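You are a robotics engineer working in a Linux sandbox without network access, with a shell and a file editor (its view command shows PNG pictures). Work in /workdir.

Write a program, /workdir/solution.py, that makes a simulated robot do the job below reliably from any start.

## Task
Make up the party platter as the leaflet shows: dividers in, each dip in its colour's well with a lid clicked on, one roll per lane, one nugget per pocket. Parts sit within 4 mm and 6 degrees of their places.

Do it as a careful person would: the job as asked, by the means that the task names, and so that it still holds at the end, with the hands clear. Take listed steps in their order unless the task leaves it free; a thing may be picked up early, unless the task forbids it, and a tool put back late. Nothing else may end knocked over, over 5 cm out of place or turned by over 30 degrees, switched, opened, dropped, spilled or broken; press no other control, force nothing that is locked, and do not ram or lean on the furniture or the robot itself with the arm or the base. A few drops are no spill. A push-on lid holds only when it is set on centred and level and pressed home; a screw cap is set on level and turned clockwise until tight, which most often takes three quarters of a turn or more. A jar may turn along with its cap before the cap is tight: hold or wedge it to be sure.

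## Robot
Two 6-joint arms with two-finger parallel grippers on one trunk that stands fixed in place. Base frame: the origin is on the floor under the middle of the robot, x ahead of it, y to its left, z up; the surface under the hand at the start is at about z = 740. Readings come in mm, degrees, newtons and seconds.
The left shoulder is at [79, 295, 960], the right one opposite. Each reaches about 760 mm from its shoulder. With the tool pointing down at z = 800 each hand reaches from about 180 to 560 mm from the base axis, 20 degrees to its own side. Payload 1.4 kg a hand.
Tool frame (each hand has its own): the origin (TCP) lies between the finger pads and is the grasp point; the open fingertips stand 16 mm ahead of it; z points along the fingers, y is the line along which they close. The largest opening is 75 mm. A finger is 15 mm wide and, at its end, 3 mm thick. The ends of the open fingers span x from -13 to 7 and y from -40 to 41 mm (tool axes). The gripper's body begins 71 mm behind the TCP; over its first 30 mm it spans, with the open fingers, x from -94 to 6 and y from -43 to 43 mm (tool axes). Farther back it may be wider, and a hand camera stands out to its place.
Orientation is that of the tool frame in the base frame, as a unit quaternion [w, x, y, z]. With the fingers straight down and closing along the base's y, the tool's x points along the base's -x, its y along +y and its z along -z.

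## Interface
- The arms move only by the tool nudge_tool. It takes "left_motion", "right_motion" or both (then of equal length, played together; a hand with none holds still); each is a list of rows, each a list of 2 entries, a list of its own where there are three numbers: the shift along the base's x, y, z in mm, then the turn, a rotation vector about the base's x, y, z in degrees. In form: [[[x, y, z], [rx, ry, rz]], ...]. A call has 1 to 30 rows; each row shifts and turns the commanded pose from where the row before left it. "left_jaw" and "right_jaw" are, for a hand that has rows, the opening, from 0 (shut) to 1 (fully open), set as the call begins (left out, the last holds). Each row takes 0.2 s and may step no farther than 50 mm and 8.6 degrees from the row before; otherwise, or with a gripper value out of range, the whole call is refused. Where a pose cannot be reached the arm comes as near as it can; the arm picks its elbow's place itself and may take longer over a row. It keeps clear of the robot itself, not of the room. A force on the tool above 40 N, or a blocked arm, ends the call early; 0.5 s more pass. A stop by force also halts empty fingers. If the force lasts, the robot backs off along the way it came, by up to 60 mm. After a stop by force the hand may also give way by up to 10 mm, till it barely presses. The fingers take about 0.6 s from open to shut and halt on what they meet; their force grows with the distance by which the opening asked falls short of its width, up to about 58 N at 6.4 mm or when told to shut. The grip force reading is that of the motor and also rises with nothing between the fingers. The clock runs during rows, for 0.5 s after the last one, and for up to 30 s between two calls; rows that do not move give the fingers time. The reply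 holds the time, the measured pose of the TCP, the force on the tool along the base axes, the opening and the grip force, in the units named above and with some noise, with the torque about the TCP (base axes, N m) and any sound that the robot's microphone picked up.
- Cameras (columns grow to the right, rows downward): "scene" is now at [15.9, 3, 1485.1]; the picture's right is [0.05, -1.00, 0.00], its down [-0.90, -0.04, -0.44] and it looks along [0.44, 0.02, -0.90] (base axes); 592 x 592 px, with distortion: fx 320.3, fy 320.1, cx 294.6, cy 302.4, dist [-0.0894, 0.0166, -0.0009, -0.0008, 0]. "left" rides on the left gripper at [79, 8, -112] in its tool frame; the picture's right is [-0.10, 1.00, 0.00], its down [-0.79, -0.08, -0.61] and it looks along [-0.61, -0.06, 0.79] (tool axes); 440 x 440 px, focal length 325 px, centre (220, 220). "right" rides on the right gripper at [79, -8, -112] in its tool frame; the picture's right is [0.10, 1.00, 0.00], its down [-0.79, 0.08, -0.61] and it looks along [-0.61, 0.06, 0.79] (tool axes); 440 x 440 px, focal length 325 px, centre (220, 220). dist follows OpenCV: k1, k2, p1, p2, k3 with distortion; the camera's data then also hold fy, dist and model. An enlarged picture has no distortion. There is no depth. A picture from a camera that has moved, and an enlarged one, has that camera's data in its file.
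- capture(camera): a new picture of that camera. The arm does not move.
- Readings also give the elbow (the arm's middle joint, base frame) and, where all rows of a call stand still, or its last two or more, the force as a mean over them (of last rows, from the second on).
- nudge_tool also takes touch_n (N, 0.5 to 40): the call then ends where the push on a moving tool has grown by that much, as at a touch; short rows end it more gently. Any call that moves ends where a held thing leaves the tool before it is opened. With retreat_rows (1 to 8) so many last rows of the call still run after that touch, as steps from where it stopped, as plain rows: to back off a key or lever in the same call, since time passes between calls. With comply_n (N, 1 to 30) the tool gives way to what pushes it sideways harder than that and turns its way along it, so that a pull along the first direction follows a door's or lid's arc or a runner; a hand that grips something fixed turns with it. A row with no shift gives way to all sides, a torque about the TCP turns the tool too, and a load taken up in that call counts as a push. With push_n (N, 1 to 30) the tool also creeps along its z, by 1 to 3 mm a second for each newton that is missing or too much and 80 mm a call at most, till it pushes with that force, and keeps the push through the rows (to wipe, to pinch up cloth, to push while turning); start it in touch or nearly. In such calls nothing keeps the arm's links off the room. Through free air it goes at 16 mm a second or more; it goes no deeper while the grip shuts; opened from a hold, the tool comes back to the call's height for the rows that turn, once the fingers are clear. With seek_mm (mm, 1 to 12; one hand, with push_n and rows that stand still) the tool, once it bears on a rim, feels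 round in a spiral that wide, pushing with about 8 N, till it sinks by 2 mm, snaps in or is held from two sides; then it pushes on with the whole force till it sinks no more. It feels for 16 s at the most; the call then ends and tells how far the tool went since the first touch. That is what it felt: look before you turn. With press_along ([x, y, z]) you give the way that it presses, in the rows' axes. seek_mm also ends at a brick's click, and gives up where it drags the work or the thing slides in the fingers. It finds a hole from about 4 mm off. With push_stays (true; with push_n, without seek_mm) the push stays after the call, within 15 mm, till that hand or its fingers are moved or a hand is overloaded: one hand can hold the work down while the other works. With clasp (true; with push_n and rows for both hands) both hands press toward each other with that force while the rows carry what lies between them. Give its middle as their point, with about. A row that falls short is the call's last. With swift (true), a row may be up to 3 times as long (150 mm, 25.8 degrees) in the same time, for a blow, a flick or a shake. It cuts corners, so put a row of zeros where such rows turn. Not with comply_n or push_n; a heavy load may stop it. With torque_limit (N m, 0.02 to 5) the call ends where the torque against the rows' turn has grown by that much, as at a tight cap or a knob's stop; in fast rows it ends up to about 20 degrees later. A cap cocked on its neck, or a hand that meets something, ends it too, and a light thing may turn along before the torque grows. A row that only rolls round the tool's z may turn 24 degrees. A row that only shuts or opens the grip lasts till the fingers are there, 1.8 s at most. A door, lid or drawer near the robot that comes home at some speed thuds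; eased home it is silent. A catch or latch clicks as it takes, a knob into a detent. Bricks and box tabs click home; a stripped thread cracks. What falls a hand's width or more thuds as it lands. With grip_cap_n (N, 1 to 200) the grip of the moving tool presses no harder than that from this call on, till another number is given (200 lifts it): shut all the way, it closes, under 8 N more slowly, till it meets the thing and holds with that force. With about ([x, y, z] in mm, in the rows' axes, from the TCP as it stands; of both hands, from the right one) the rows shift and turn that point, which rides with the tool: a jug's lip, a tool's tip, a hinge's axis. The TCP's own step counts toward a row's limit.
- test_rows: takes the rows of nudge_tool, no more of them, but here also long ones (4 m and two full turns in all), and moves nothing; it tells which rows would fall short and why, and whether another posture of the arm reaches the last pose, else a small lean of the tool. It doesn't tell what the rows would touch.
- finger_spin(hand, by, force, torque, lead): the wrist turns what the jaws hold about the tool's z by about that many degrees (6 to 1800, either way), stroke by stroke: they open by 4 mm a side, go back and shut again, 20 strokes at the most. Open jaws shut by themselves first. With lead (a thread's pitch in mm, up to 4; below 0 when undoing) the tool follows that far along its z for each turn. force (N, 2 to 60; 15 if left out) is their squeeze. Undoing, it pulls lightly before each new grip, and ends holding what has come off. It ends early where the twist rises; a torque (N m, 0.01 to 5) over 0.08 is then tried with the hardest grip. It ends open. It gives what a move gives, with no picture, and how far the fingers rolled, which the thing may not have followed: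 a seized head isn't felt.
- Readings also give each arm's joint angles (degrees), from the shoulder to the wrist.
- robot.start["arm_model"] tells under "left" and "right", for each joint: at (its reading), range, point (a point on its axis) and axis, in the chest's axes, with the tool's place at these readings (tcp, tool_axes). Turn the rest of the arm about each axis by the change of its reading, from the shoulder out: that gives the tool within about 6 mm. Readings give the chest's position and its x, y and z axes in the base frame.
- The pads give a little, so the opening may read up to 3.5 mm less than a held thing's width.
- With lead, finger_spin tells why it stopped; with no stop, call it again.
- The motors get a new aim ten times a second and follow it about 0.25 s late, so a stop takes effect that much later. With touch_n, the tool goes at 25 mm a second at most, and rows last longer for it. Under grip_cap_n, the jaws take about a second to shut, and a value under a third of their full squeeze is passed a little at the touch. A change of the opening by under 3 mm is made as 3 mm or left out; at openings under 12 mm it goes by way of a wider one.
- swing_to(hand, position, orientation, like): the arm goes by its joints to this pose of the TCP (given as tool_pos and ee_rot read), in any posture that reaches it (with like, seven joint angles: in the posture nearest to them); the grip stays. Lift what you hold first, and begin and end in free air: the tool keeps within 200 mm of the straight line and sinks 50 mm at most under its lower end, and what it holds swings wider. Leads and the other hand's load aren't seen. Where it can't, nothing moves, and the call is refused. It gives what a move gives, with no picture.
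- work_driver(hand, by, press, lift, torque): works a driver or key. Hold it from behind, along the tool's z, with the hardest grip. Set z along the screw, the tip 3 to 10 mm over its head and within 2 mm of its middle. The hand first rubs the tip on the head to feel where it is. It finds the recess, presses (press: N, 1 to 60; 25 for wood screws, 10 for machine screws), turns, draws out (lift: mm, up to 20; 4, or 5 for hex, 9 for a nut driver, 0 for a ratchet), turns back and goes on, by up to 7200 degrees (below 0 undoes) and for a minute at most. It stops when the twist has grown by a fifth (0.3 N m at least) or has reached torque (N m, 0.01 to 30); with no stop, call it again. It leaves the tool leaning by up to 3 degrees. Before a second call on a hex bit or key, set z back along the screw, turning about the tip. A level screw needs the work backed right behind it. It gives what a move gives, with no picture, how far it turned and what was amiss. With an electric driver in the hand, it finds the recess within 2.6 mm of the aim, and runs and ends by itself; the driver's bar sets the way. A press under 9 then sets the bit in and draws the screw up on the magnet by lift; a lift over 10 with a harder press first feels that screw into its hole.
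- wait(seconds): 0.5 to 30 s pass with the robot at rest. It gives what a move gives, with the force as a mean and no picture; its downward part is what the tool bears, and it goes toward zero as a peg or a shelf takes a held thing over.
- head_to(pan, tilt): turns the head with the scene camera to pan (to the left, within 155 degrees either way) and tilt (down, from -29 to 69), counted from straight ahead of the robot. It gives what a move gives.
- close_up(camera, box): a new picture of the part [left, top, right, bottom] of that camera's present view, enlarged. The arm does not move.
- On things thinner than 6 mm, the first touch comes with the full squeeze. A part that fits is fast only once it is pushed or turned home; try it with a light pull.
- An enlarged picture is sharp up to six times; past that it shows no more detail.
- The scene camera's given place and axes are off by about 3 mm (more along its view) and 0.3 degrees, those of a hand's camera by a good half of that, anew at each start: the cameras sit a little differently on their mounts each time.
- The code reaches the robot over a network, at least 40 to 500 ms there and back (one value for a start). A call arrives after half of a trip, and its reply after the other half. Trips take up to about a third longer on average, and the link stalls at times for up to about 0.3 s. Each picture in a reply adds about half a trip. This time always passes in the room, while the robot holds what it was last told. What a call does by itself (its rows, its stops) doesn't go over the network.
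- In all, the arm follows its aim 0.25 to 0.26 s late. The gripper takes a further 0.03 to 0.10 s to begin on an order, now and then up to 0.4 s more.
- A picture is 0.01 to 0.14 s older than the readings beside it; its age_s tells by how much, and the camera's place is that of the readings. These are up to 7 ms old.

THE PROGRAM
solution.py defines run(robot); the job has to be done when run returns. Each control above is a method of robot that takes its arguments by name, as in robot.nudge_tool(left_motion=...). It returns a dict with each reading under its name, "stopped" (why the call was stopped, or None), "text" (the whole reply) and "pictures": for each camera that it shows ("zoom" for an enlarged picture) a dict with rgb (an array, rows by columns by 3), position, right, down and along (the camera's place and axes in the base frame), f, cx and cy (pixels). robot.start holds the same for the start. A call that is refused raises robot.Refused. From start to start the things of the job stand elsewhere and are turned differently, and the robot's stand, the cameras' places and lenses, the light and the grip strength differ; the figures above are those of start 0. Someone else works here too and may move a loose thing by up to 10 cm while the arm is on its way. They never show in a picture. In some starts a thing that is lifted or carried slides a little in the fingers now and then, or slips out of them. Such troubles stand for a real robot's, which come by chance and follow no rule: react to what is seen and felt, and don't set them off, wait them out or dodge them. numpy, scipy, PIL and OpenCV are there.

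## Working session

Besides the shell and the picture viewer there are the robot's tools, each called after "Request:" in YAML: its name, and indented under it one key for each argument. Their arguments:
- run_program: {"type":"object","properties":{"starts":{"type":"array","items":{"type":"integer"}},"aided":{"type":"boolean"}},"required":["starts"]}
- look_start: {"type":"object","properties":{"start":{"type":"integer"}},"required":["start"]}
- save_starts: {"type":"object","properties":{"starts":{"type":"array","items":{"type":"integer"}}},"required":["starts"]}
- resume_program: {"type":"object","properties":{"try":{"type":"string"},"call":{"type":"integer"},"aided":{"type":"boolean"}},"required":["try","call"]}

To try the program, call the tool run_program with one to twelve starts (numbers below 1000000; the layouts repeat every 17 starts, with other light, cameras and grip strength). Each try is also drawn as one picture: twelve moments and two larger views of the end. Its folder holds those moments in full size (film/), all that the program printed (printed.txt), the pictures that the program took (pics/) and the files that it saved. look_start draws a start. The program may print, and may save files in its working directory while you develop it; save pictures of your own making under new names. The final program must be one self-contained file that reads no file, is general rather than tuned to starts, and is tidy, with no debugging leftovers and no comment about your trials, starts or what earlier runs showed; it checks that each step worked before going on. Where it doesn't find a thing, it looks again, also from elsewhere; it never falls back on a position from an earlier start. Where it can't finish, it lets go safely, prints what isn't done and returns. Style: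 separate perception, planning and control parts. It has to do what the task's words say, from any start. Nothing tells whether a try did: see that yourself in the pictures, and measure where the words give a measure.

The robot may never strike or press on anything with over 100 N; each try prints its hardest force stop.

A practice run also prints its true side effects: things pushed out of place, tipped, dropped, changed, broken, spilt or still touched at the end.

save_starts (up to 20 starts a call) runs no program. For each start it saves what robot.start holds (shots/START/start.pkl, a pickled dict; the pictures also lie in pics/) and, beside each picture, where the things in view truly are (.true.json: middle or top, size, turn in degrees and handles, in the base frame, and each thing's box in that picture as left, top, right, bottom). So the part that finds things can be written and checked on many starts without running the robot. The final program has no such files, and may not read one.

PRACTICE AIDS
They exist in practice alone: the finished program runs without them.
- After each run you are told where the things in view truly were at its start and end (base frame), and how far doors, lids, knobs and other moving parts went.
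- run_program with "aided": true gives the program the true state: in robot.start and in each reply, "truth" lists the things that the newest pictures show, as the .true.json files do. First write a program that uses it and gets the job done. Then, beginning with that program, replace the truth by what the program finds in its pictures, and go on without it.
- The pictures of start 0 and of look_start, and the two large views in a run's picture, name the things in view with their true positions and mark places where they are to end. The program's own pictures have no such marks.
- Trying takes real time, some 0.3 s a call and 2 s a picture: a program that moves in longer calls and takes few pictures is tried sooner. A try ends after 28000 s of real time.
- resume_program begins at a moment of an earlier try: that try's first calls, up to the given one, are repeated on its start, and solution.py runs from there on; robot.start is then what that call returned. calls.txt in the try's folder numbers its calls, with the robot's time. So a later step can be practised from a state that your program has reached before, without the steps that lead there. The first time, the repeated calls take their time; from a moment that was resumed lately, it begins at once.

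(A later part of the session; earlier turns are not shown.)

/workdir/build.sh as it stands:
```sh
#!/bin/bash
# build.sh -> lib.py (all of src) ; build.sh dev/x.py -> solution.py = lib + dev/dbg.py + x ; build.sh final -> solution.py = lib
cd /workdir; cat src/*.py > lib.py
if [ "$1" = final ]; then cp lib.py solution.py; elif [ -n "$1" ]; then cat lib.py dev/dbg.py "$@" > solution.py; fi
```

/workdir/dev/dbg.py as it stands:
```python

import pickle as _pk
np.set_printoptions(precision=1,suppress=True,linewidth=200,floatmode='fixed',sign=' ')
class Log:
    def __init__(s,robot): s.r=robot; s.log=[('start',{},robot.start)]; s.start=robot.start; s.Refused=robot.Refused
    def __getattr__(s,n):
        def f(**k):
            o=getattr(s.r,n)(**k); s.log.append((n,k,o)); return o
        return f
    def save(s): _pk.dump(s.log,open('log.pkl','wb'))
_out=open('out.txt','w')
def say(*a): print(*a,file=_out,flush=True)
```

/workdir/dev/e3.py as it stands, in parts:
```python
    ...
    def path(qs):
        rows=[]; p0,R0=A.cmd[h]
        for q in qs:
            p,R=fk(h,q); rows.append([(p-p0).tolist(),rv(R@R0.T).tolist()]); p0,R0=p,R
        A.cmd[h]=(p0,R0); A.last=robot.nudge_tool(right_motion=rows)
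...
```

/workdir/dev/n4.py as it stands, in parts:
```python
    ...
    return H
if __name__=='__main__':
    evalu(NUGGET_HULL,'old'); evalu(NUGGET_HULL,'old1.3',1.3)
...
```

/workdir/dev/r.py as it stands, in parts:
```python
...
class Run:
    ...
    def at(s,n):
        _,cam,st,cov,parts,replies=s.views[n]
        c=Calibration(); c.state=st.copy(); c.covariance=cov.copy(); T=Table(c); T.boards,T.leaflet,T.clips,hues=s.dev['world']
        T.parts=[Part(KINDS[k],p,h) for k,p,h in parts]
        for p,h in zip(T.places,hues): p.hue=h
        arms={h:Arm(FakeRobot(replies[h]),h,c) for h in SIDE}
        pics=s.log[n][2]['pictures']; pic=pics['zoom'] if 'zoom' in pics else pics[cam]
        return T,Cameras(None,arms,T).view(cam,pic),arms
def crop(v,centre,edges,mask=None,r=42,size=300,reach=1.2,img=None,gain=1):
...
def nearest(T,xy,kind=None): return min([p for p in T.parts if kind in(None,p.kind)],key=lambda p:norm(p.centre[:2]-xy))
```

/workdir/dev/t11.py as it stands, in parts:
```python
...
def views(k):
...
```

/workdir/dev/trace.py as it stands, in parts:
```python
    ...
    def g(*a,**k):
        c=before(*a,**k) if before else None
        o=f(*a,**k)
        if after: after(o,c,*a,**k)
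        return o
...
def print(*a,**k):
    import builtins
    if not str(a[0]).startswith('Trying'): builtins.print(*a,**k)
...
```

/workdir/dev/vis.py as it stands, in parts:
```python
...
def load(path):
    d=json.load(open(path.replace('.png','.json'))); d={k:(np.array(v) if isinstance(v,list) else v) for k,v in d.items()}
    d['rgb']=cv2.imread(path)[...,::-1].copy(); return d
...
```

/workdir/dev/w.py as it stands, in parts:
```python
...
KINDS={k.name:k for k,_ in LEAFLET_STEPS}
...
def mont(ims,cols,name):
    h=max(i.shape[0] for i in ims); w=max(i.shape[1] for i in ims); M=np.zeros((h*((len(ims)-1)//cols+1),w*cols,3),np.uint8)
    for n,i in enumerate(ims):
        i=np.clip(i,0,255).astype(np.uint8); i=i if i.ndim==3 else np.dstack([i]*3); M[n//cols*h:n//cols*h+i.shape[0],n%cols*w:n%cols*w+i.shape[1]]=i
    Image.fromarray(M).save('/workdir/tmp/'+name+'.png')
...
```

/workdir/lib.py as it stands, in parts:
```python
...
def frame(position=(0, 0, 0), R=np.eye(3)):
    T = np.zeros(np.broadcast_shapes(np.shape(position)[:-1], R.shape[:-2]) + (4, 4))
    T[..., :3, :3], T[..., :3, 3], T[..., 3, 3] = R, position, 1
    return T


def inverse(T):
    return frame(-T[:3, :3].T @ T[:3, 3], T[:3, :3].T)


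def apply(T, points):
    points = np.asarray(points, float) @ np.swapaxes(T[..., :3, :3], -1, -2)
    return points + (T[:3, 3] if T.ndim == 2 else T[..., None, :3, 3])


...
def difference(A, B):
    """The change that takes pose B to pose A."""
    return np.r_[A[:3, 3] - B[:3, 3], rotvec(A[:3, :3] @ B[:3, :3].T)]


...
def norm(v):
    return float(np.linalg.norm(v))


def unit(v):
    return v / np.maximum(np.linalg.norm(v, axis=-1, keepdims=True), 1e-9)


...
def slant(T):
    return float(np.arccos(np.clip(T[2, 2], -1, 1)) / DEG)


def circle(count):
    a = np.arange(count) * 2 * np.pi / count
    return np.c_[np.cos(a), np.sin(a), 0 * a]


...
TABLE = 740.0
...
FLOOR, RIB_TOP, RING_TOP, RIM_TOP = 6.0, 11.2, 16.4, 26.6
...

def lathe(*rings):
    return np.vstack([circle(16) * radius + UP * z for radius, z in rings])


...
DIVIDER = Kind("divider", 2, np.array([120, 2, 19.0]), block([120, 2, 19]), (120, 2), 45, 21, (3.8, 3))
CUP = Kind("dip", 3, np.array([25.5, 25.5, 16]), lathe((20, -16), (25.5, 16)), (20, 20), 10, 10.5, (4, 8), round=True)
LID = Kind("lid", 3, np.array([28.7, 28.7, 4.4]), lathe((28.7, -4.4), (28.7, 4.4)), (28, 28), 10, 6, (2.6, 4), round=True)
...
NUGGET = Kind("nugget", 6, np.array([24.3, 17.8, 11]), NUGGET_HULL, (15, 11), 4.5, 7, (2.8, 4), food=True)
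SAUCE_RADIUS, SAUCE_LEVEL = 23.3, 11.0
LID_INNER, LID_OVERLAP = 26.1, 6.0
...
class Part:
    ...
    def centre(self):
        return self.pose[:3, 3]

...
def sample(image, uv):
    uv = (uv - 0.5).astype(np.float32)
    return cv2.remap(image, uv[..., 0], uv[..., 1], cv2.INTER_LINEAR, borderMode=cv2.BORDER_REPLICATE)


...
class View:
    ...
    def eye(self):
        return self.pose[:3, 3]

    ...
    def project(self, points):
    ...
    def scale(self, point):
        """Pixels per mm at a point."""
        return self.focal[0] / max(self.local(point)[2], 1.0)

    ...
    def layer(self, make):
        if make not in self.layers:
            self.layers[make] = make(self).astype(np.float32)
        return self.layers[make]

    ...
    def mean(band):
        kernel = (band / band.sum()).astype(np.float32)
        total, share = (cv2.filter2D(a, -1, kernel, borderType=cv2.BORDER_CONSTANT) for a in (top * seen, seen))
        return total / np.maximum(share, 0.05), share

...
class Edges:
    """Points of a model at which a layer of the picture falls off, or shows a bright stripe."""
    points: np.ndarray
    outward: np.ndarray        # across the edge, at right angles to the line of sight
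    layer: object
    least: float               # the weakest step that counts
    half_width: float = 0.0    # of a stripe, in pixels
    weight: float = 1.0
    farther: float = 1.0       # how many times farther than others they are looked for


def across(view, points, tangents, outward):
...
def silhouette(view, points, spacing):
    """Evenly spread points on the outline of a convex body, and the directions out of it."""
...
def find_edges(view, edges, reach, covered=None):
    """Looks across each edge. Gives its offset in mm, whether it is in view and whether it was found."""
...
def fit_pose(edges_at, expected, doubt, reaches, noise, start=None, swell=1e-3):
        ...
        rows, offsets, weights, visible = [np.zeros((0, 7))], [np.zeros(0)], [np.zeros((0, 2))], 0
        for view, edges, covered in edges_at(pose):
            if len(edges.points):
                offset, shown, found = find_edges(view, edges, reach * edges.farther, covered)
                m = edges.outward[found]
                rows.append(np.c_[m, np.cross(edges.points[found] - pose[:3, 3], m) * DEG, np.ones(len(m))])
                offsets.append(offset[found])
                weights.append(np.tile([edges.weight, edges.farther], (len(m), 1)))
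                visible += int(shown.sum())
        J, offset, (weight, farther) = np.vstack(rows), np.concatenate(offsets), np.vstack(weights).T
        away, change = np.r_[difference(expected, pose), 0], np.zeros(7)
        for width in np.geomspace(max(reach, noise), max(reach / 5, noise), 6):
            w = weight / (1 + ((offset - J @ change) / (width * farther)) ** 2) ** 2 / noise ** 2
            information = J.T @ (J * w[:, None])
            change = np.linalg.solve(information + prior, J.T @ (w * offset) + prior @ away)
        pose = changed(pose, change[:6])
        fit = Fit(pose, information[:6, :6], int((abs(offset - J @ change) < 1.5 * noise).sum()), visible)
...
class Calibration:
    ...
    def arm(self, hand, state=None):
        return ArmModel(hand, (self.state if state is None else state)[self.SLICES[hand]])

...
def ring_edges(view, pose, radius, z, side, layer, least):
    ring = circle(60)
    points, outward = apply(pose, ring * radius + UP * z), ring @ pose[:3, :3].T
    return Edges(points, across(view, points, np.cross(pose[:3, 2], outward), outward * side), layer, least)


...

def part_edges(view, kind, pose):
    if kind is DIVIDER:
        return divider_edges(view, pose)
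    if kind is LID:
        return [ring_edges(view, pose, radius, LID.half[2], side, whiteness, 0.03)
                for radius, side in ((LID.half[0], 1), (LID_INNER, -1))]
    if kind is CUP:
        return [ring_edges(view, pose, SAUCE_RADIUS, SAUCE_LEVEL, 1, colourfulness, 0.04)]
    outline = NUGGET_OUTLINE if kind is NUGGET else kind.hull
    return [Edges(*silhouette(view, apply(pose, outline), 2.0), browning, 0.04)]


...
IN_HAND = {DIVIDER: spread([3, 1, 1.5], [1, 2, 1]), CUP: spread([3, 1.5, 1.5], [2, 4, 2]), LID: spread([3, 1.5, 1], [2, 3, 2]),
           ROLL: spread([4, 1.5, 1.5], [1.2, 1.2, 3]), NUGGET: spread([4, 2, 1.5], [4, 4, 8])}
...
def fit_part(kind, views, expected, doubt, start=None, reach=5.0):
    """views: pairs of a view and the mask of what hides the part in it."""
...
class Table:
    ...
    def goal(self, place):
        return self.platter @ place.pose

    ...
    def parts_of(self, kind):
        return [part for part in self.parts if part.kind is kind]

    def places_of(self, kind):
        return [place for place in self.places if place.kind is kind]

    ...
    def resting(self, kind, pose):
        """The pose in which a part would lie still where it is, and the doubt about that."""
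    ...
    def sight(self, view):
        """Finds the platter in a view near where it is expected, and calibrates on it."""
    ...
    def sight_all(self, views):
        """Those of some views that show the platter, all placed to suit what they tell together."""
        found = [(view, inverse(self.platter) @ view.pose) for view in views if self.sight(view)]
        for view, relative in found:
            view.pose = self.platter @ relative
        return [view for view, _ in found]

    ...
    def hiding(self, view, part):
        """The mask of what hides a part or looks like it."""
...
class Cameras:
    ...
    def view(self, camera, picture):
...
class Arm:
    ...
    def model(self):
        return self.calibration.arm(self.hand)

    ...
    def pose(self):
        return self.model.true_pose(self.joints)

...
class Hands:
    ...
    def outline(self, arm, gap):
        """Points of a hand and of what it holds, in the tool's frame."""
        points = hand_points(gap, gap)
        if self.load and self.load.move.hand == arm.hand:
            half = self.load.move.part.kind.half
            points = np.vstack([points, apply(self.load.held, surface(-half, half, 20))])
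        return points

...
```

```bash
cd /workdir && awk '/^#174/{p=1} /^#265/{p=0} p' runs/024_start3/out.txt | cut -c1-140; grep "held" runs/024_start3/out.txt | sed -n '14,50p' | awk 'NR%5==0' | cut -c1-140; cat > dev/v.py <<'E'
from r import *
# python3 v.py RUN kind n n n ... : crops of the highest/nearest part of a kind with its model
R=Run(sys.argv[1]); kind=KINDS[sys.argv[2]]; ims=[]
for a in sys.argv[3:]:
    n,*xy=map(int,a.split(',')); n=min(k for k in R.views if k>=n); T,v,arms=R.at(n); ok=T.sight(v)
    p=nearest(T,np.array(xy),kind) if xy else max(T.parts_of(kind),key=lambda p:p.centre[2])
    ims.append(crop(v,p.centre,part_edges(v,kind,p.pose),T.hiding(v,p),max(kind.half[0]*1.25,60),360)); cv2.putText(ims[-1],'%d %s'%(n,v.camera),(5,20),0,.6,(255,255,0),2)
mont(ims,min(len(ims),5),'a')
E
cd dev && python3 v.py 024_start3 dip 189 199,365,-74 213 225 333
```

```text
#174 t405 MOVE r dip(461,-325)->(364,-74) c0.0 y0 t0 l0 a0 g51/66/60
  seen #176 [-1.5  0.1 -0.1 -0.7 -0.4  0.1] (60, 60) 
  down #184 8 miss [-1.4  0.8 -1.8 -0.1  0.4 -0.2] 
  shut 49.6 7.8
  held #188 [ 0.5 -0.6  0.1  0.6  3.4  0.1] ('dip', 33, 36) platter (178, 181) 
  down #196 8 miss [-4.7 -1.6  3.8 -0.2  1.0 -0.1] 
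  put #199 (28, 60) [ 4.2 -0.3  0.4] [ 4.2  2.3] 
#199 t460 MOVE r dip(369,-74)->(364,-74) c0.0 y60 t0 l0 a0 g50/66/60
  seen #201 [-6.9  3.0  0.3  1.3 -6.3 -1.3] (36, 60) 
  down #210 8 miss [ 0.7  0.2  0.2 -0.1  0.0 -0.1] 
  shut 49.3 12.2
  held #214 [-2.1 -1.5 -1.0  9.6  5.2 -0.7] ('dip', 45, 52) platter (190, 194) 
  down #223 9 miss [ 0.4 -0.1  8.3 -0.0 -0.1 -0.1] JAM
  held #226 [ 0.9 -1.9 -0.1  0.0  2.7  0.1] ('dip', 46, 52) platter (190, 196) 
  down #233 7 miss [ 1.3  1.0  7.7  0.1 -0.3 -0.3] JAM
  held #236 [ 0.2  0.1  0.1  0.8  3.5 -0.4] ('dip', 45, 52) platter (191, 197) 
  down #243 7 miss [ 0.7 -0.2  8.1 -0.2  0.0 -0.2] JAM
  held #246 [-0.1  0.5  0.1  0.1  2.9 -0.1] ('dip', 47, 52) platter (189, 190) 
  down #253 7 miss [ 2.8  0.9  7.8  0.4 -0.3 -0.1] JAM
  held #256 [-0.8 -0.0  0.8  0.1  3.0 -0.2] ('dip', 45, 54) platter (179, 180) 
  down #264 8 miss [ 2.4  1.0  7.6  0.5 -0.4 -0.1] JAM
  held #316 [-0.6 -0.2  0.5 -0.0  6.1 -0.3] ('dip', 59, 60) platter (95, 102) 
  held #368 [-0.2 -0.4  0.6  0.1  0.0  0.0] ('dip', 11, 60) platter (216, 216) 
  held #421 [-0.0 -0.3 -0.1 -0.0 -0.0  0.1] ('dip', 42, 56) platter (192, 195) 
  held #474 [ 0.0 -0.4  0.2 -0.1 -0.1  0.2] ('dip', 43, 56) platter (193, 194) 
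  held #526 [ 0.3  0.6  0.2  0.1  0.0 -0.2] ('dip', 44, 60) platter (203, 203) 
  held #581 [-0.0  0.2  0.1  0.0  0.2 -0.1] ('dip', 42, 56) platter (197, 198) 
  held #638 [-0.4  0.8 -0.3  0.1 -0.0 -0.1] ('dip', 34, 49) platter (205, 205) 
```

View /workdir/tmp/a.png

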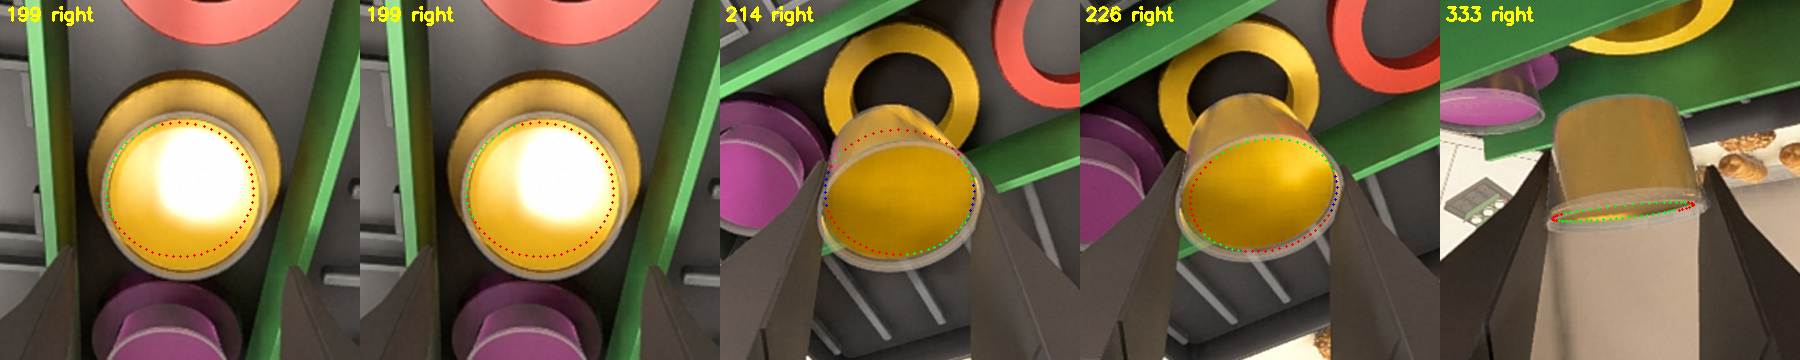

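```bash
cd /workdir/dev && cat > c1.py <<'E'
from r import *
import glob,os,re
def cut(v,m,centre,rad):
    u=v.project(centre); r=int(v.scale(centre)*rad); a,b=np.maximum(u.astype(int)-r,0)
    w=copy.copy(v); w.rgb=v.rgb[b:b+2*r,a:a+2*r].copy(); w.covered=m[b:b+2*r,a:a+2*r].copy(); w.centre=v.centre-[a,b]; w.layers={}; return w
if __name__=='__main__':
  S=[]
  for name in sys.argv[1:]:
    R=Run(name); txt=open(R.dir+'/out.txt').read()
    for blk in txt.split('MOVE')[1:]:
        L=blk.split('\n')
        if ' dip(' not in L[0]: continue
        xy=[np.array(list(map(float,m))) for m in re.findall(r'\((-?\d+),(-?\d+)\)',L[0])]; nh=0
        for l in L[1:]:
            w=l.split()
            if not w or w[0] not in('seen','held','put'): continue
            nh+=w[0]=='held'
            if nh>3 and w[0]=='held': continue
            n=int(w[1][1:]); n=max(k for k in R.views if k<=n and R.views[k][1]!='scene'); T,v,arms=R.at(n); ok=T.sight(v)
            p=nearest(T,xy[w[0]!='seen'],CUP) if w[0]!='held' else max(T.parts_of(CUP),key=lambda p:p.centre[2])
            tr=[t for t in R.log[n][2].get('truth') or [] if 'dip' in t['name'] and norm(np.array(t['centre'])-p.centre)<20]
            tool=v.pose@inverse(arms[v.camera].model.mount)
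            if w[0]=='held': p.pose=tool@inverse(arms[v.camera].pose)@p.pose
            S.append(dict(run=name,n=n,what=w[0],v=cut(v,T.hiding(v,p),p.centre,55),prior=p.pose,rest=T.resting(CUP,p.pose),tool=tool,truth=tr[0] if tr else None,well=min([T.goal(pl) for pl in T.places_of(CUP)],key=lambda g:norm(g[:2,3]-p.centre[:2]))))
  pickle.dump(S,open('/workdir/tmp/cup.pkl','wb')); print(len(S),sum(s['truth'] is not None for s in S),{w:sum(s['what']==w for s in S) for w in('seen','held','put')})
  H=[s for s in S if s['what']=='held']; P=[s for s in S if s['what']=='put']
  mont([crop(s['v'],s['prior'][:3,3],[],None,42,215) for s in H[:16]+P[::2][:8]],8,'a')
E
python3 c1.py 023 024_start0 024_start1 024_start3 024_start4 017_start8
```

```text
69 21 {'seen': 22, 'held': 26, 'put': 21}
```

View /workdir/tmp/a.png

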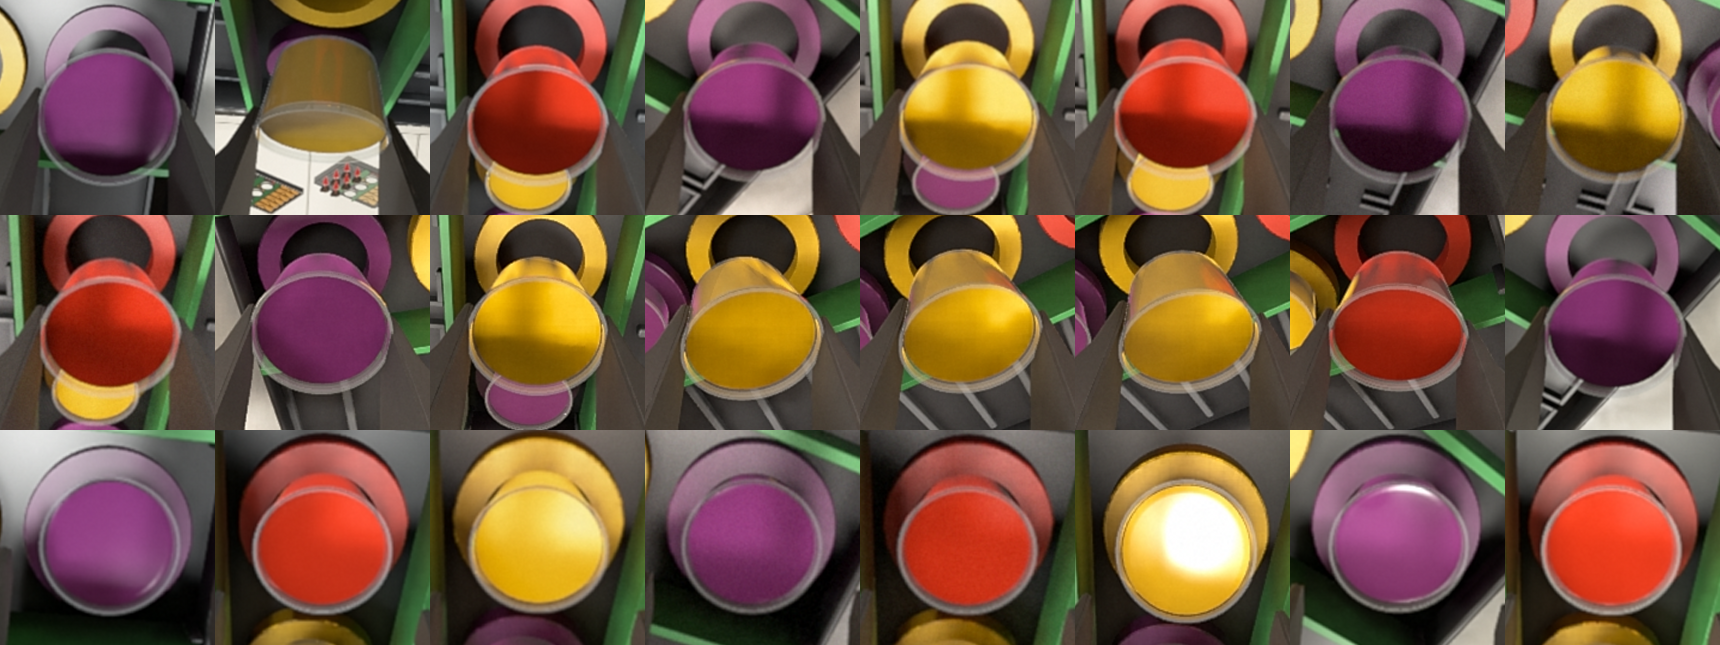

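```bash
cd /workdir/dev && cat > c2.py <<'E'
from r import *
S=pickle.load(open('/workdir/tmp/cup.pkl','rb'))
def paleness(v): return -v.layer(colourfulness)
P=[s for s in S if s['what']=='put' and not (s['run']=='024_start3' and s['n']>190 and s['n']<700)]
# unwrapped profiles round the rim plane z=16, centred by the present fit
ims=[]
for s in P[:18:3]+[s for s in S if s['what']=='seen'][:18:6]:
    v=s['v']; f=fit_part(CUP,[(v,v.covered)],*s['rest']); e=f.pose[:3,3]-v.eye; a0=np.arctan2(-e[1],-e[0])
    a=a0+np.linspace(0,2*np.pi,180); r=np.arange(20,29,.05); g=f.pose[:3,3]+np.stack([np.outer(r,np.cos(a)),np.outer(r,np.sin(a)),np.full((len(r),len(a)),16.)],-1)
    im=sample(v.rgb,v.project(g)); im[::20,::6]=(0,255,255); w=sample(v.layer(whiteness),v.project(g)); w=(w-w.min())/np.ptp(w)*255
    ims.append(np.vstack([im,np.dstack([w]*3)]))
mont(ims,9,'a')
E
python3 c2.py
```

```text
(no output)
```

View /workdir/tmp/a.png

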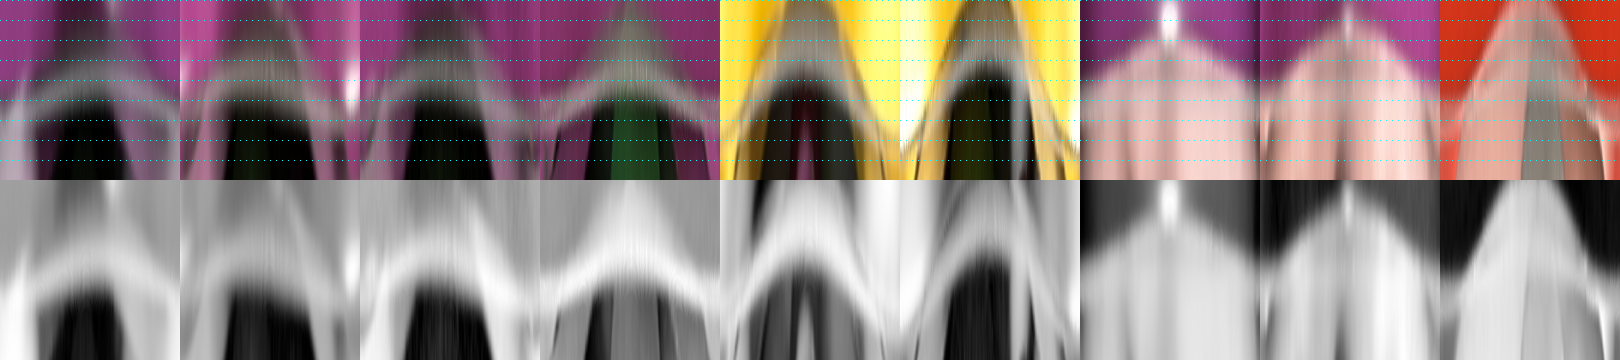

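```bash
cd /workdir && python3 - <<'E'
import sys; sys.path[:0]=['dev']; from ed import *
sub('40','''    farther: float = 1.0       # how many times farther than others they are looked for
''','''    farther: float = 1.0       # how many times farther than others they are looked for
    sure: bool = True          # whether they show against any background
''')
sub('40','visible += int(shown.sum())','visible += int((shown if edges.sure else found).sum())')
sub('30','SAUCE_RADIUS, SAUCE_LEVEL = 23.3, 11.0','SAUCE_RADIUS, SAUCE_LEVEL, CUP_LIP = 23.3, 11.0, (24.2, 25.6)')
sub('55','''def part_edges(view, kind, pose):''','''def cup_edges(view, pose):
    """The border of the sauce, which on the near side is the lip in front of it, and the lip's pale stripe."""
    border, lip = (ring_edges(view, pose, radius, z, 1, colourfulness, 0.04)
                   for radius, z in ((SAUCE_RADIUS, SAUCE_LEVEL), (CUP_LIP[0], CUP.half[2])))
    hidden = ((border.points - lip.points) * lip.outward).sum(1) > 0
    border.points[hidden] = lip.points[hidden]
    stripe = ring_edges(view, pose, np.mean(CUP_LIP), CUP.half[2], 1, whiteness, 0.06)
    return [border, replace(stripe, half_width=np.ptp(CUP_LIP) / 2 * view.scale(pose[:3, 3]), sure=False)]


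def part_edges(view, kind, pose):''')
sub('55','return [ring_edges(view, pose, SAUCE_RADIUS, SAUCE_LEVEL, 1, colourfulness, 0.04)]','return cup_edges(view, pose)')
E
./build.sh; cd dev; cat > c3.py <<'E'
from r import *
import lib
S=pickle.load(open('/workdir/tmp/cup.pkl','rb'))
def rest(s):
    v=s['v']; e,d=s['rest']; f=fit_part(CUP,[(v,v.covered)],e,d,reach=6); return fit_part(CUP,[(v,v.covered)],frame(np.r_[f.pose[:2,3],e[2,3]]),d,f.pose,3)
def held(s):
    v=s['v']; A=np.kron(np.eye(2),s['tool'][:3,:3]); return fit_part(CUP,[(v,v.covered)],s['prior'],A@IN_HAND[CUP]@A.T,s['prior'],7),A
def resid(s,f):
    v=s['v']; out=[]; d=unit((v.eye-f.pose[:3,3])*[1,1,0])
    for e in part_edges(v,CUP,f.pose):
        o,vis,fo=find_edges(v,e,1.5,v.covered); c=unit((e.points-f.pose[:3,3])*[1,1,0])@d
        out+=[np.median(o[fo&m]) if (fo&m).sum()>2 else np.nan for m in (c>.6,abs(c)<.6,c<-.6)]
    return out
if __name__=='__main__':
  for what in('seen','put','held'):
    Q=[];T=[];Sh=[]
    for s in S:
        if s['what']!=what or s['run']=='024_start3' and 200<s['n']<700: continue
        if what=='held': f,A=held(s); T.append(A.T@difference(f.pose,s['prior']))
        else: f=rest(s); T.append(np.r_[f.pose[:2,3]-s['well'][:2,3],slant(f.pose)] if what=='put' else [0,0,slant(f.pose)])
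        Q.append(resid(s,f)); Sh.append(f.share)
    print(what,'resid near/side/far',np.nanmedian(Q,0),'share %.2f min %.2f'%(np.mean(Sh),min(Sh)),'mean',np.mean(T,0),'std',np.std(T,0),'max',abs(np.array(T)).max(0))
E
python3 c3.py
```

```text
seen resid near/side/far [-0.1 -0.0  0.0  0.5 -0.1 -0.6] share 0.90 min 0.69 mean [ 0.0  0.0  1.1] std [ 0.0  0.0  0.7] max [ 0.0  0.0  3.1]
put resid near/side/far [-0.1  0.5  0.1  0.1 -0.3 -1.3] share 0.80 min 0.62 mean [-0.2  0.1  2.6] std [ 1.1  0.8  1.3] max [ 4.2  1.7  5.8]
held resid near/side/far [-0.1  0.0  0.1  0.1 -0.3 -1.0] share 0.87 min 0.00 mean [ 0.7  0.2  0.4 -0.1 -0.9  0.0] std [ 0.9  0.5  0.6  0.4  1.6  0.0] max [ 2.2  1.6  1.6  1.1  4.3  0.1]
```

```bash
cd /workdir && python3 - <<'E'
import sys; sys.path[:0]=['dev']; from ed import *
sub('55','''    stripe = ring_edges(view, pose, np.mean(CUP_LIP), CUP.half[2], 1, whiteness, 0.06)
    return [border, replace(stripe, half_width=np.ptp(CUP_LIP) / 2 * view.scale(pose[:3, 3]), sure=False)]''',
'''    return [border, replace(ring_edges(view, pose, CUP_LIP[1], CUP.half[2], 1, whiteness, 0.08), sure=False)]''')
sub('55',"and the lip's pale stripe.","and the pale lip's outline.")
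E
./build.sh; cd dev; python3 c3.py; cat > c4.py <<'E'
from c3 import *
ims=[]
for s in S:
    if s['what']=='held':
        f,A=held(s); d=A.T@difference(f.pose,s['prior']); tag=s['run'][-6:]+' %d'%s['n']
        if f.share<.75 or abs(d[3:]).max()>2.5 or abs(d[:3]).max()>1.6: print(tag,d,f.matched,f.visible); ims.append(crop(s['v'],f.pose[:3,3],part_edges(s['v'],CUP,f.pose),s['v'].covered,40,280))
    elif s['what']=='put':
        f=rest(s)
        if f.share<.7 or slant(f.pose)>3.5: print('put',s['run'],s['n'],f.pose[:2,3]-s['well'][:2,3],slant(f.pose),f.matched,f.visible); ims.append(crop(s['v'],f.pose[:3,3],part_edges(s['v'],CUP,f.pose),s['v'].covered,40,280))
mont(ims[:12],6,'a')
E
python3 c4.py
```

```text
seen resid near/side/far [-0.0 -0.0  0.0  0.4 -0.0 -0.2] share 0.91 min 0.67 mean [ 0.0  0.0  0.9] std [ 0.0  0.0  0.5] max [ 0.0  0.0  2.0]
put resid near/side/far [-0.3  0.4  0.2  0.2  0.1 -0.2] share 0.86 min 0.58 mean [-0.3 -0.1  2.9] std [ 0.6  0.6  2.5] max [  1.8   1.6  13.3]
held resid near/side/far [-0.2  0.0  0.1  0.3 -0.0 -0.2] share 0.91 min 0.00 mean [ 0.8  0.1  0.3  0.1 -1.0  0.0] std [ 0.8  0.5  0.7  0.5  1.6  0.1] max [ 2.0  1.6  1.6  1.1  4.3  0.2]
023 140 [ 0.0  0.0  0.0  0.0  0.0  0.0] 0 0
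start0 117 [ 0.3 -0.1  1.4  0.7 -2.6  0.0] 80 82
put 024_start0 154 [ 0.5  0.0] 4.708645138605716 86 119
start0 168 [ 1.9  0.3  0.1  0.3 -1.6  0.0] 66 68
put 024_start1 168 [-0.7 -0.6] 4.207286433606025 90 116
put 024_start3 199 [-1.8 -1.6] 13.294806285852156 70 120
start3 214 [ 0.0 -2.0 -2.2  9.2  2.6 -0.3] 83 88
start3 226 [ 3.1 -1.0 -1.7  0.8 -0.2 -0.1] 85 89
start3 236 [ 2.4  0.7 -1.6  1.2  0.3 -0.2] 85 88
start8 150 [ 2.0 -0.2  0.4 -0.1 -2.5  0.0] 62 67
start8 163 [ 0.8  1.6 -0.3 -0.2 -4.3  0.1] 65 69
put 017_start8 198 [-0.2  1.2] 1.6072396414266623 75 117
start8 220 [ 1.9 -0.3  1.2  0.1  0.9 -0.0] 85 93
start8 252 [-0.8 -0.6  0.5  0.3 -2.6  0.0] 87 87
start8 1263 [ 1.6  0.4  1.6 -0.5  1.5  0.0] 81 84
```

View /workdir/tmp/a.png

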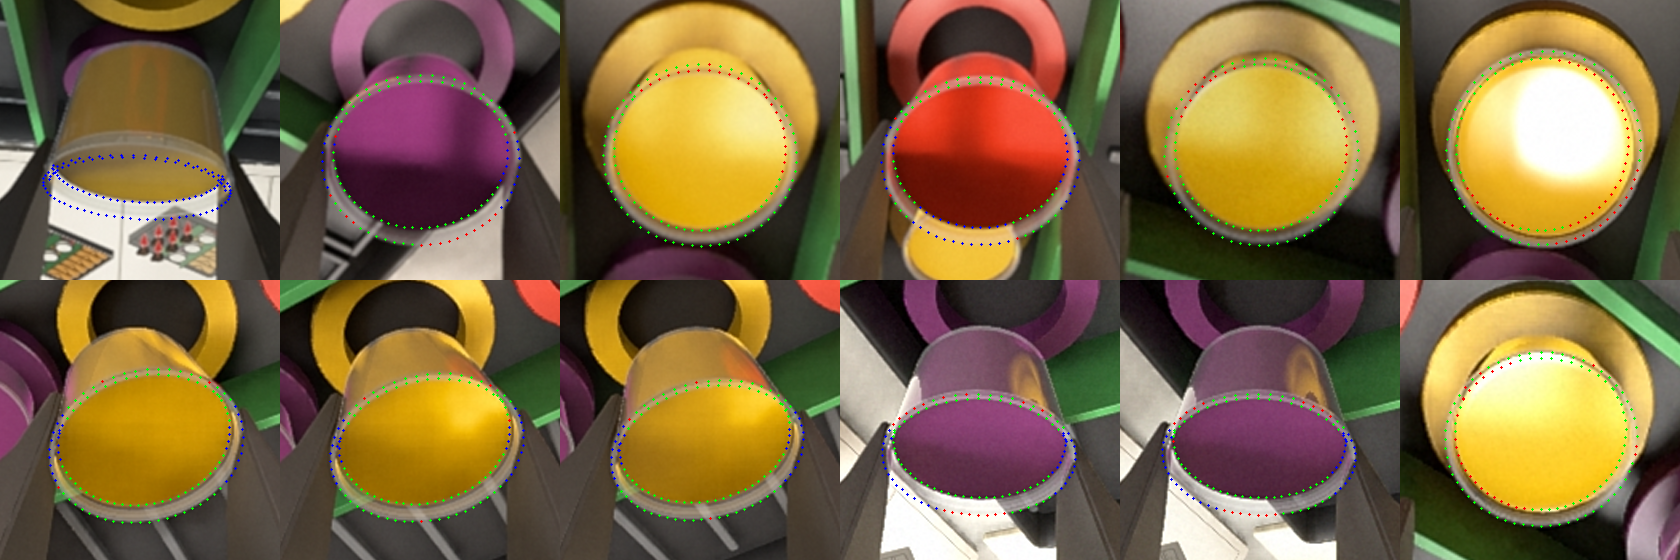

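```bash
cd /workdir && python3 - <<'E'
import sys; sys.path[:0]=['dev']; from ed import *
sub('55','''    return [border, replace(ring_edges(view, pose, CUP_LIP[1], CUP.half[2], 1, whiteness, 0.08), sure=False)]''',
'''    edges = [border, replace(ring_edges(view, pose, CUP_LIP[1], CUP.half[2], 1, whiteness, 0.08), sure=False)]
    if pose[2, 3] > TABLE + 2 * RIM_TOP:
        points, outward = silhouette(view, apply(pose, lathe((FOOT, -16), (25, 16), count=40)), 1.5)
        low = apply(inverse(pose), points)[:, 2] < 4
        edges.append(Edges(points[low], outward[low], redness_of_light, 10, sure=False))
    return edges''')
sub('55','''"""The border of the sauce, which on the near side is the lip in front of it, and the pale lip's outline."""''',
'''"""The border of the sauce or of the lip in front of it, the pale lip's outline, and a lifted cup's foot."""''')
sub('30','''def lathe(*rings):
    return np.vstack([circle(16) * radius''','''def lathe(*rings, count=16):
    return np.vstack([circle(count) * radius''')
sub('55','def cup_edges','FOOT=20.0\ndef cup_edges')
E
./build.sh; cd dev; cat > c5.py <<'E'
from c3 import *
ims=[]
for foot in (19,20):
  lib.FOOT=foot; T=[];O=[]
  for s in S:
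    if s['what']=='held' and not(s['run']=='024_start3' and 200<s['n']<700) and s['n']!=140:
        f,A=held(s); d=A.T@difference(f.pose,s['prior']); T.append(np.r_[d,s['tool'][:3,0]@(apply(f.pose,[0,0,-16])-apply(s['prior'],[0,0,-16]))]); e=part_edges(s['v'],CUP,f.pose)[2]
        if len(e.points): o,vis,fo=find_edges(s['v'],e,1.5,s['v'].covered); z=apply(inverse(f.pose),e.points)[:,2]; O.append([np.median(o[fo&m]) if (fo&m).any() else np.nan for m in(z<-15,z>-15)]+[fo.sum()])
        if foot==19 and len(ims)<12: ims.append(crop(s['v'],f.pose[:3,3],part_edges(s['v'],CUP,f.pose),s['v'].covered,40,280))
  print(foot,np.mean(T,0),np.std(T,0),np.nanmedian(O,0))
mont(ims[::2],6,'a')
E
python3 c5.py
```

```text
19 [ 2.2  0.0 -1.1  0.3  0.6  0.0  2.3] [ 1.1  0.5  0.7  0.5  1.5  0.2  1.2] [  0.0   0.1  35.0]
20 [ 0.9  0.1  0.3  0.2 -1.0  0.0  0.6] [ 0.9  0.5  0.7  0.4  1.5  0.2  1.1] [ 0.0 -0.0 36.0]
```

```bash
cd /workdir && python3 - <<'E'
import sys; sys.path[:0]=['dev']; from ed import *
sub('55','FOOT=20.0\n','')
sub('55','lathe((FOOT, -16), (25, 16), count=40)','CUP.hull')
sub('30','lathe((20, -16), (25.5, 16))','lathe((20, -16), (25.5, 16), count=32)')
E
for s in 4 3 1 0; do echo == $s; awk '/MOVE r divider/{p=1} /MOVE r dip/{p=0} p' runs/024_start$s/out.txt | grep -v "shut\|push\|survey" | sed 's/platter.*ERR/ERR/; s/(.divider., /(/' | cut -c1-125; done
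```

```text
== 4
#31 t78 MOVE r divider(340,-421)->(315,62) c0.5 y0 t10 l0 a-1 g4/19/14
  seen #34 [-3.8  0.3  0.2 -0.8 -3.2  2.1] (32, 32) ERR [-3.5  1.4 -0.0] yaw 0 tilt 0
  down #42 8 miss [-0.5  0.3  0.0  0.1  0.1  0.1] 
  held #50 [-3.4  0.3  2.3  0.1  0.1 -0.1] (39, 39) ERR [ 0.8  0.5 -1.8] yaw 0 tilt 1
  down #60 10 miss [ 0.2  0.2  0.2 -0.0 -0.0  0.1] 
  put #65 (65, 66) [-0.8 -0.5 -2.5] [ 1.0  0.4] ERR [-0.9  0.2 -2.5] yaw 0 tilt 0
#65 t161 MOVE r divider(339,-375)->(318,-22) c0.7 y0 t5 l0 a0 g4/19/14
  seen #68 [-3.1 -1.2  0.2 -0.7 -3.3  1.9] (33, 33) ERR [-3.0  0.1 -0.0] yaw -0 tilt 0
  down #76 8 miss [-0.0  0.1  0.2  0.0  0.2 -0.1] 
  held #84 [-13.7   0.3   3.2   0.1   0.2  -0.1] (36, 44) ERR [10.1  1.5 -2.7] yaw 0 tilt 0
  down #91 7 miss [-3.2  0.3 17.7  0.4  1.0  0.2] JAM
  held #96 [ 1.1  0.1 -0.2  0.0  0.2  0.1] (33, 41) ERR [ 9.8  1.1 -2.3] yaw 0 tilt 0
  down #104 8 miss [-1.9  0.4 17.3  0.3  0.8  0.2] JAM
  held #109 [-0.7 -0.4  1.7  0.1  1.5 -0.1] (33, 40) ERR [ 9.9  0.9 -2.5] yaw 0 tilt 1
  down #119 10 miss [-1.4  1.0 18.5  0.6  0.8  0.2] JAM
  held #124 [ 1.4  0.2  0.1  0.0  0.1 -0.0] (35, 40) ERR [ 8.6  0.7 -2.8] yaw 0 tilt 0
  down #131 7 miss [-1.0  0.4 19.3  0.4  0.5  0.0] JAM
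  held #136 [-0.0  0.2 -2.6 -0.1 -2.2  0.0] (28, 39) ERR [ 9.5  1.3  0.1] yaw 0 tilt 0
  down #143 7 miss [-1.0 -0.5 17.1  0.2  0.7 -0.0] JAM
#145 SETBACK the divider does not go in (33, 33)
  held #147 [12.2  0.1 -2.0 -0.0  0.1 -0.0] (15, 16) ERR [-3.2  1.1  0.7] yaw 0 tilt 2
  held #161 [-4.0 -0.5  3.7  0.1  2.0  0.0] (36, 42) ERR [ 0.8  0.9 -2.4] yaw 0 tilt 2
  down #170 9 miss [ 0.4  0.3  0.8  0.1 -0.3  0.0] 
  put #175 (69, 71) [-0.1  0.2 -2.1] [ 0.3  0.5] ERR [-0.2  0.4 -2.1] yaw -0 tilt 0
== 3
#31 t77 MOVE r divider(327,-460)->(365,-32) c0.5 y0 t15 l0 a-2 g4/19/14
  seen #33 [-5.7  2.1  0.1 -0.1 -3.1  2.1] (31, 31) ERR [-4.7  3.1 -0.0] yaw 0 tilt 0
  down #41 8 miss [-0.1  0.2 -0.1  0.0 -0.0  0.1] 
  held #50 [-5.0 -0.7  5.9 -0.1  0.3  0.1] (23, 28) ERR [ 1.1 -0.6 -1.5] yaw 0 tilt 1
  down #59 9 miss [-0.1 -0.1 -1.0 -0.0  0.1 -0.1] 
  put #64 (48, 56) [-0.1 -0.7 -2.4] [ 0.8  0.1] ERR [ 1.0 -0.7 -2.4] yaw 0 tilt 0
#64 t149 MOVE r divider(327,-503)->(364,-117) c0.5 y0 t15 l0 a-2 g4/19/14
  seen #68 [-6.6 -2.4 -0.0  0.0  0.2 -0.3] (31, 31) ERR [-5.3  1.9 -0.0] yaw -0 tilt 0
  down #76 8 miss [-0.2  0.2  0.7  0.1 -0.2  0.0] 
  held #83 [-6.4 -2.1  6.6  0.5  0.9  1.5] (23, 34) ERR [ 0.5 -1.1 -2.4] yaw -1 tilt 0
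  down #91 8 miss [ 1.6  0.4 19.4  0.1 -0.1 -0.0] JAM
  held #96 [10.6  1.8 -2.8 -0.7  0.5 -1.4] (19, 31) ERR [-10.3  -0.5  -2.5] yaw 0 tilt 1
  down #107 11 miss [ 2.5  2.2  6.7  0.3 -0.5  0.1] JAM
  held #113 [-0.3  0.9 -0.1 -0.1 -3.8 -0.1] (18, 31) ERR [-10.7  -0.4  -3.1] yaw -0 tilt 2
  down #124 11 miss [ 2.9  1.5  6.9  0.3 -0.5  0.1] JAM
  held #130 [-13.0  -0.8   2.4   0.1  -4.3   0.1] (19, 33) ERR [ 1.1 -0.1 -2.8] yaw 0 tilt 3
  down #142 12 miss [ 0.4  0.8  2.4  0.1 -0.3 -0.0] 
  put #147 (77, 77) [ 1.0 -0.4 -2.2] [ 1.0  0.4] ERR [ 1.4 -1.0 -2.2] yaw 0 tilt 0
== 1
#29 t75 MOVE r divider(443,-438)->(408,28) c0.5 y0 t15 l0 a-2 g4/19/14
  seen #31 [-3.7  1.3  0.1 -1.1 -3.0  2.0] (31, 31) ERR [-4.9  1.7 -0.0] yaw 0 tilt 0
  down #39 8 miss [-1.1  0.1 -1.5  0.1  0.3 -0.0] 
  held #46 [-4.2  0.2  4.6  0.2  0.4 -0.2] (30, 31) ERR [-0.1 -0.7 -2.1] yaw 1 tilt 1
  down #58 12 miss [-0.3 -0.2 -0.9 -0.2  0.1 -0.1] 
  put #63 (62, 64) [ 0.2 -0.9 -2.5] [ 0.9  0.5] ERR [-0.0 -1.8 -2.5] yaw -0 tilt 0
#63 t149 MOVE r divider(444,-392)->(407,-56) c0.6 y0 t15 l0 a-17 g4/19/14
  seen #66 [-5.0 -0.5  0.1 -0.8 -3.2  1.8] (33, 33) ERR [-5.6 -0.1 -0.0] yaw 0 tilt 0
  down #75 8 miss [-0.4 -0.3 -0.1  0.0 -0.1 -0.1] 
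  held #82 [-3.9 -1.0  6.7  0.3  1.8  0.9] (25, 35) ERR [ 0.3 -2.2 -2.5] yaw -1 tilt 2
  down #94 12 miss [ 5.5  4.5  6.5  0.7 -1.1  0.1] JAM
  held #101 [-1.6  0.7 -2.0 -0.3 -6.6 -0.2] (21, 32) ERR [-0.8 -1.7 -1.8] yaw -0 tilt 6
  down #111 10 miss [-0.3 -0.1  0.4 -0.1  0.1  0.0] 
  put #116 (63, 66) [ 0.2  0.0 -2.3] [ 0.2  0.2] ERR [-0.0 -1.7 -2.3] yaw 0 tilt 0
== 0
#31 t71 MOVE r divider(347,-438)->(349,25) c0.0 y0 t15 l0 a-1 g4/19/14
  seen #34 [-7.5  2.3 -0.0 -0.1  0.4 -0.1] (31, 31) ERR [-5.5  2.6 -0.0] yaw 0 tilt 0
  down #42 8 miss [ 1.0 -0.5  0.6 -0.1 -0.1  0.0] 
  held #50 [-6.1 -0.1  5.2 -0.0  0.1 -0.1] (25, 29) ERR [ 0.5 -0.7 -2.3] yaw 0 tilt 1
  down #59 9 miss [-0.2  0.1 -0.1  0.1 -0.1  0.1] 
  put #64 (56, 63) [-0.2 -0.4 -2.6] [ 0.4  0.2] ERR [ 0.3 -0.5 -2.6] yaw -0 tilt 0
#64 t147 MOVE r divider(347,-392)->(349,-58) c0.1 y0 t15 l0 a13 g4/19/14
  seen #68 [-7.8  0.5 -0.0 -0.7  1.4 -1.0] (28, 28) ERR [-5.2  1.1 -0.0] yaw -0 tilt 0
  down #77 8 miss [-0.3  0.5 -0.7 -0.1  0.1 -0.1] 
  held #85 [-5.4  0.2  5.1 -0.1  0.1 -0.2] (29, 37) ERR [ 0.9 -0.1 -2.9] yaw -0 tilt 1
  down #95 10 miss [ 0.5  0.1  0.5 -0.2  0.1 -0.0] 
  put #100 (62, 65) [-0.1 -0.1 -2.3] [ 0.1  0.4] ERR [ 0.3 -1.1 -2.3] yaw -0 tilt 0
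```

```bash
cd /workdir && ./build.sh && cd dev && cat > d1.py <<'E'
from r import *
import re
def load(name):
    R=Run(name); out=[]
    for blk in open(R.dir+'/out.txt').read().split('MOVE')[1:]:
        L=blk.split('\n')
        if ' divider(' not in L[0]: continue
        for l in L:
            if not l.startswith('  held'): continue
            n=int(l.split()[1][1:]); ns=[k for k in (n-2,n-1,n) if k in R.views]
            if len(ns)<3: continue
            T,own,arms=R.at(ns[0]); vs=[own]+[R.at(k)[1] for k in ns[1:]]; seen=T.sight_all(vs); part=max(T.parts_of(DIVIDER),key=lambda p:p.centre[2]); arm=arms[own.camera]
            tool=own.pose@inverse(arm.model.mount); part.pose=tool@inverse(arm.pose)@part.pose
            tr=min([t for k in ns for t in R.log[k][2]['truth'] if 'divider' in t['name']],key=lambda t:norm(np.array(t['centre'])-part.centre))
            views=[own]+[v for v in seen if v is not own]
            for v in views: v.mask=T.hiding(v,part); v.layers={}
            out.append(dict(run=name,n=n,views=views,prior=part.pose,tool=tool,truth=tr,first=l is [x for x in L if x.startswith('  held')][0]))
    return out
if __name__=='__main__':
    S=[s for n in sys.argv[1:] for s in load(n)]; pickle.dump(S,open('/workdir/tmp/div.pkl','wb')); print(len(S))
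    ims=[]
    for s in S:
        if (s['run'][-1],s['n']) in (('4',84),('3',83)):
            P=frame(np.array(s['truth']['centre']),s['prior'][:3,:3]); print(s['truth'])
            for v in s['views']: ims.append(crop(v,P[:3,3],part_edges(v,DIVIDER,P),v.mask,140,500,3))
    mont(ims,3,'a')
E
python3 d1.py 023 024_start0 024_start1 024_start3 024_start4
```

```text
19
{'name': 'platter divider', 'centre': [374.0, -120.0, 817.0], 'size': [4.0, 240.0, 38.0], 'yaw': -91.0, 'tilt': 0, 'foot_top_z': [798.0, 837.0]}
{'name': 'platter divider', 'centre': [321.0, -23.0, 819.0], 'size': [4.0, 240.0, 38.0], 'yaw': -88.0, 'tilt': 0, 'foot_top_z': [799.0, 839.0]}
```

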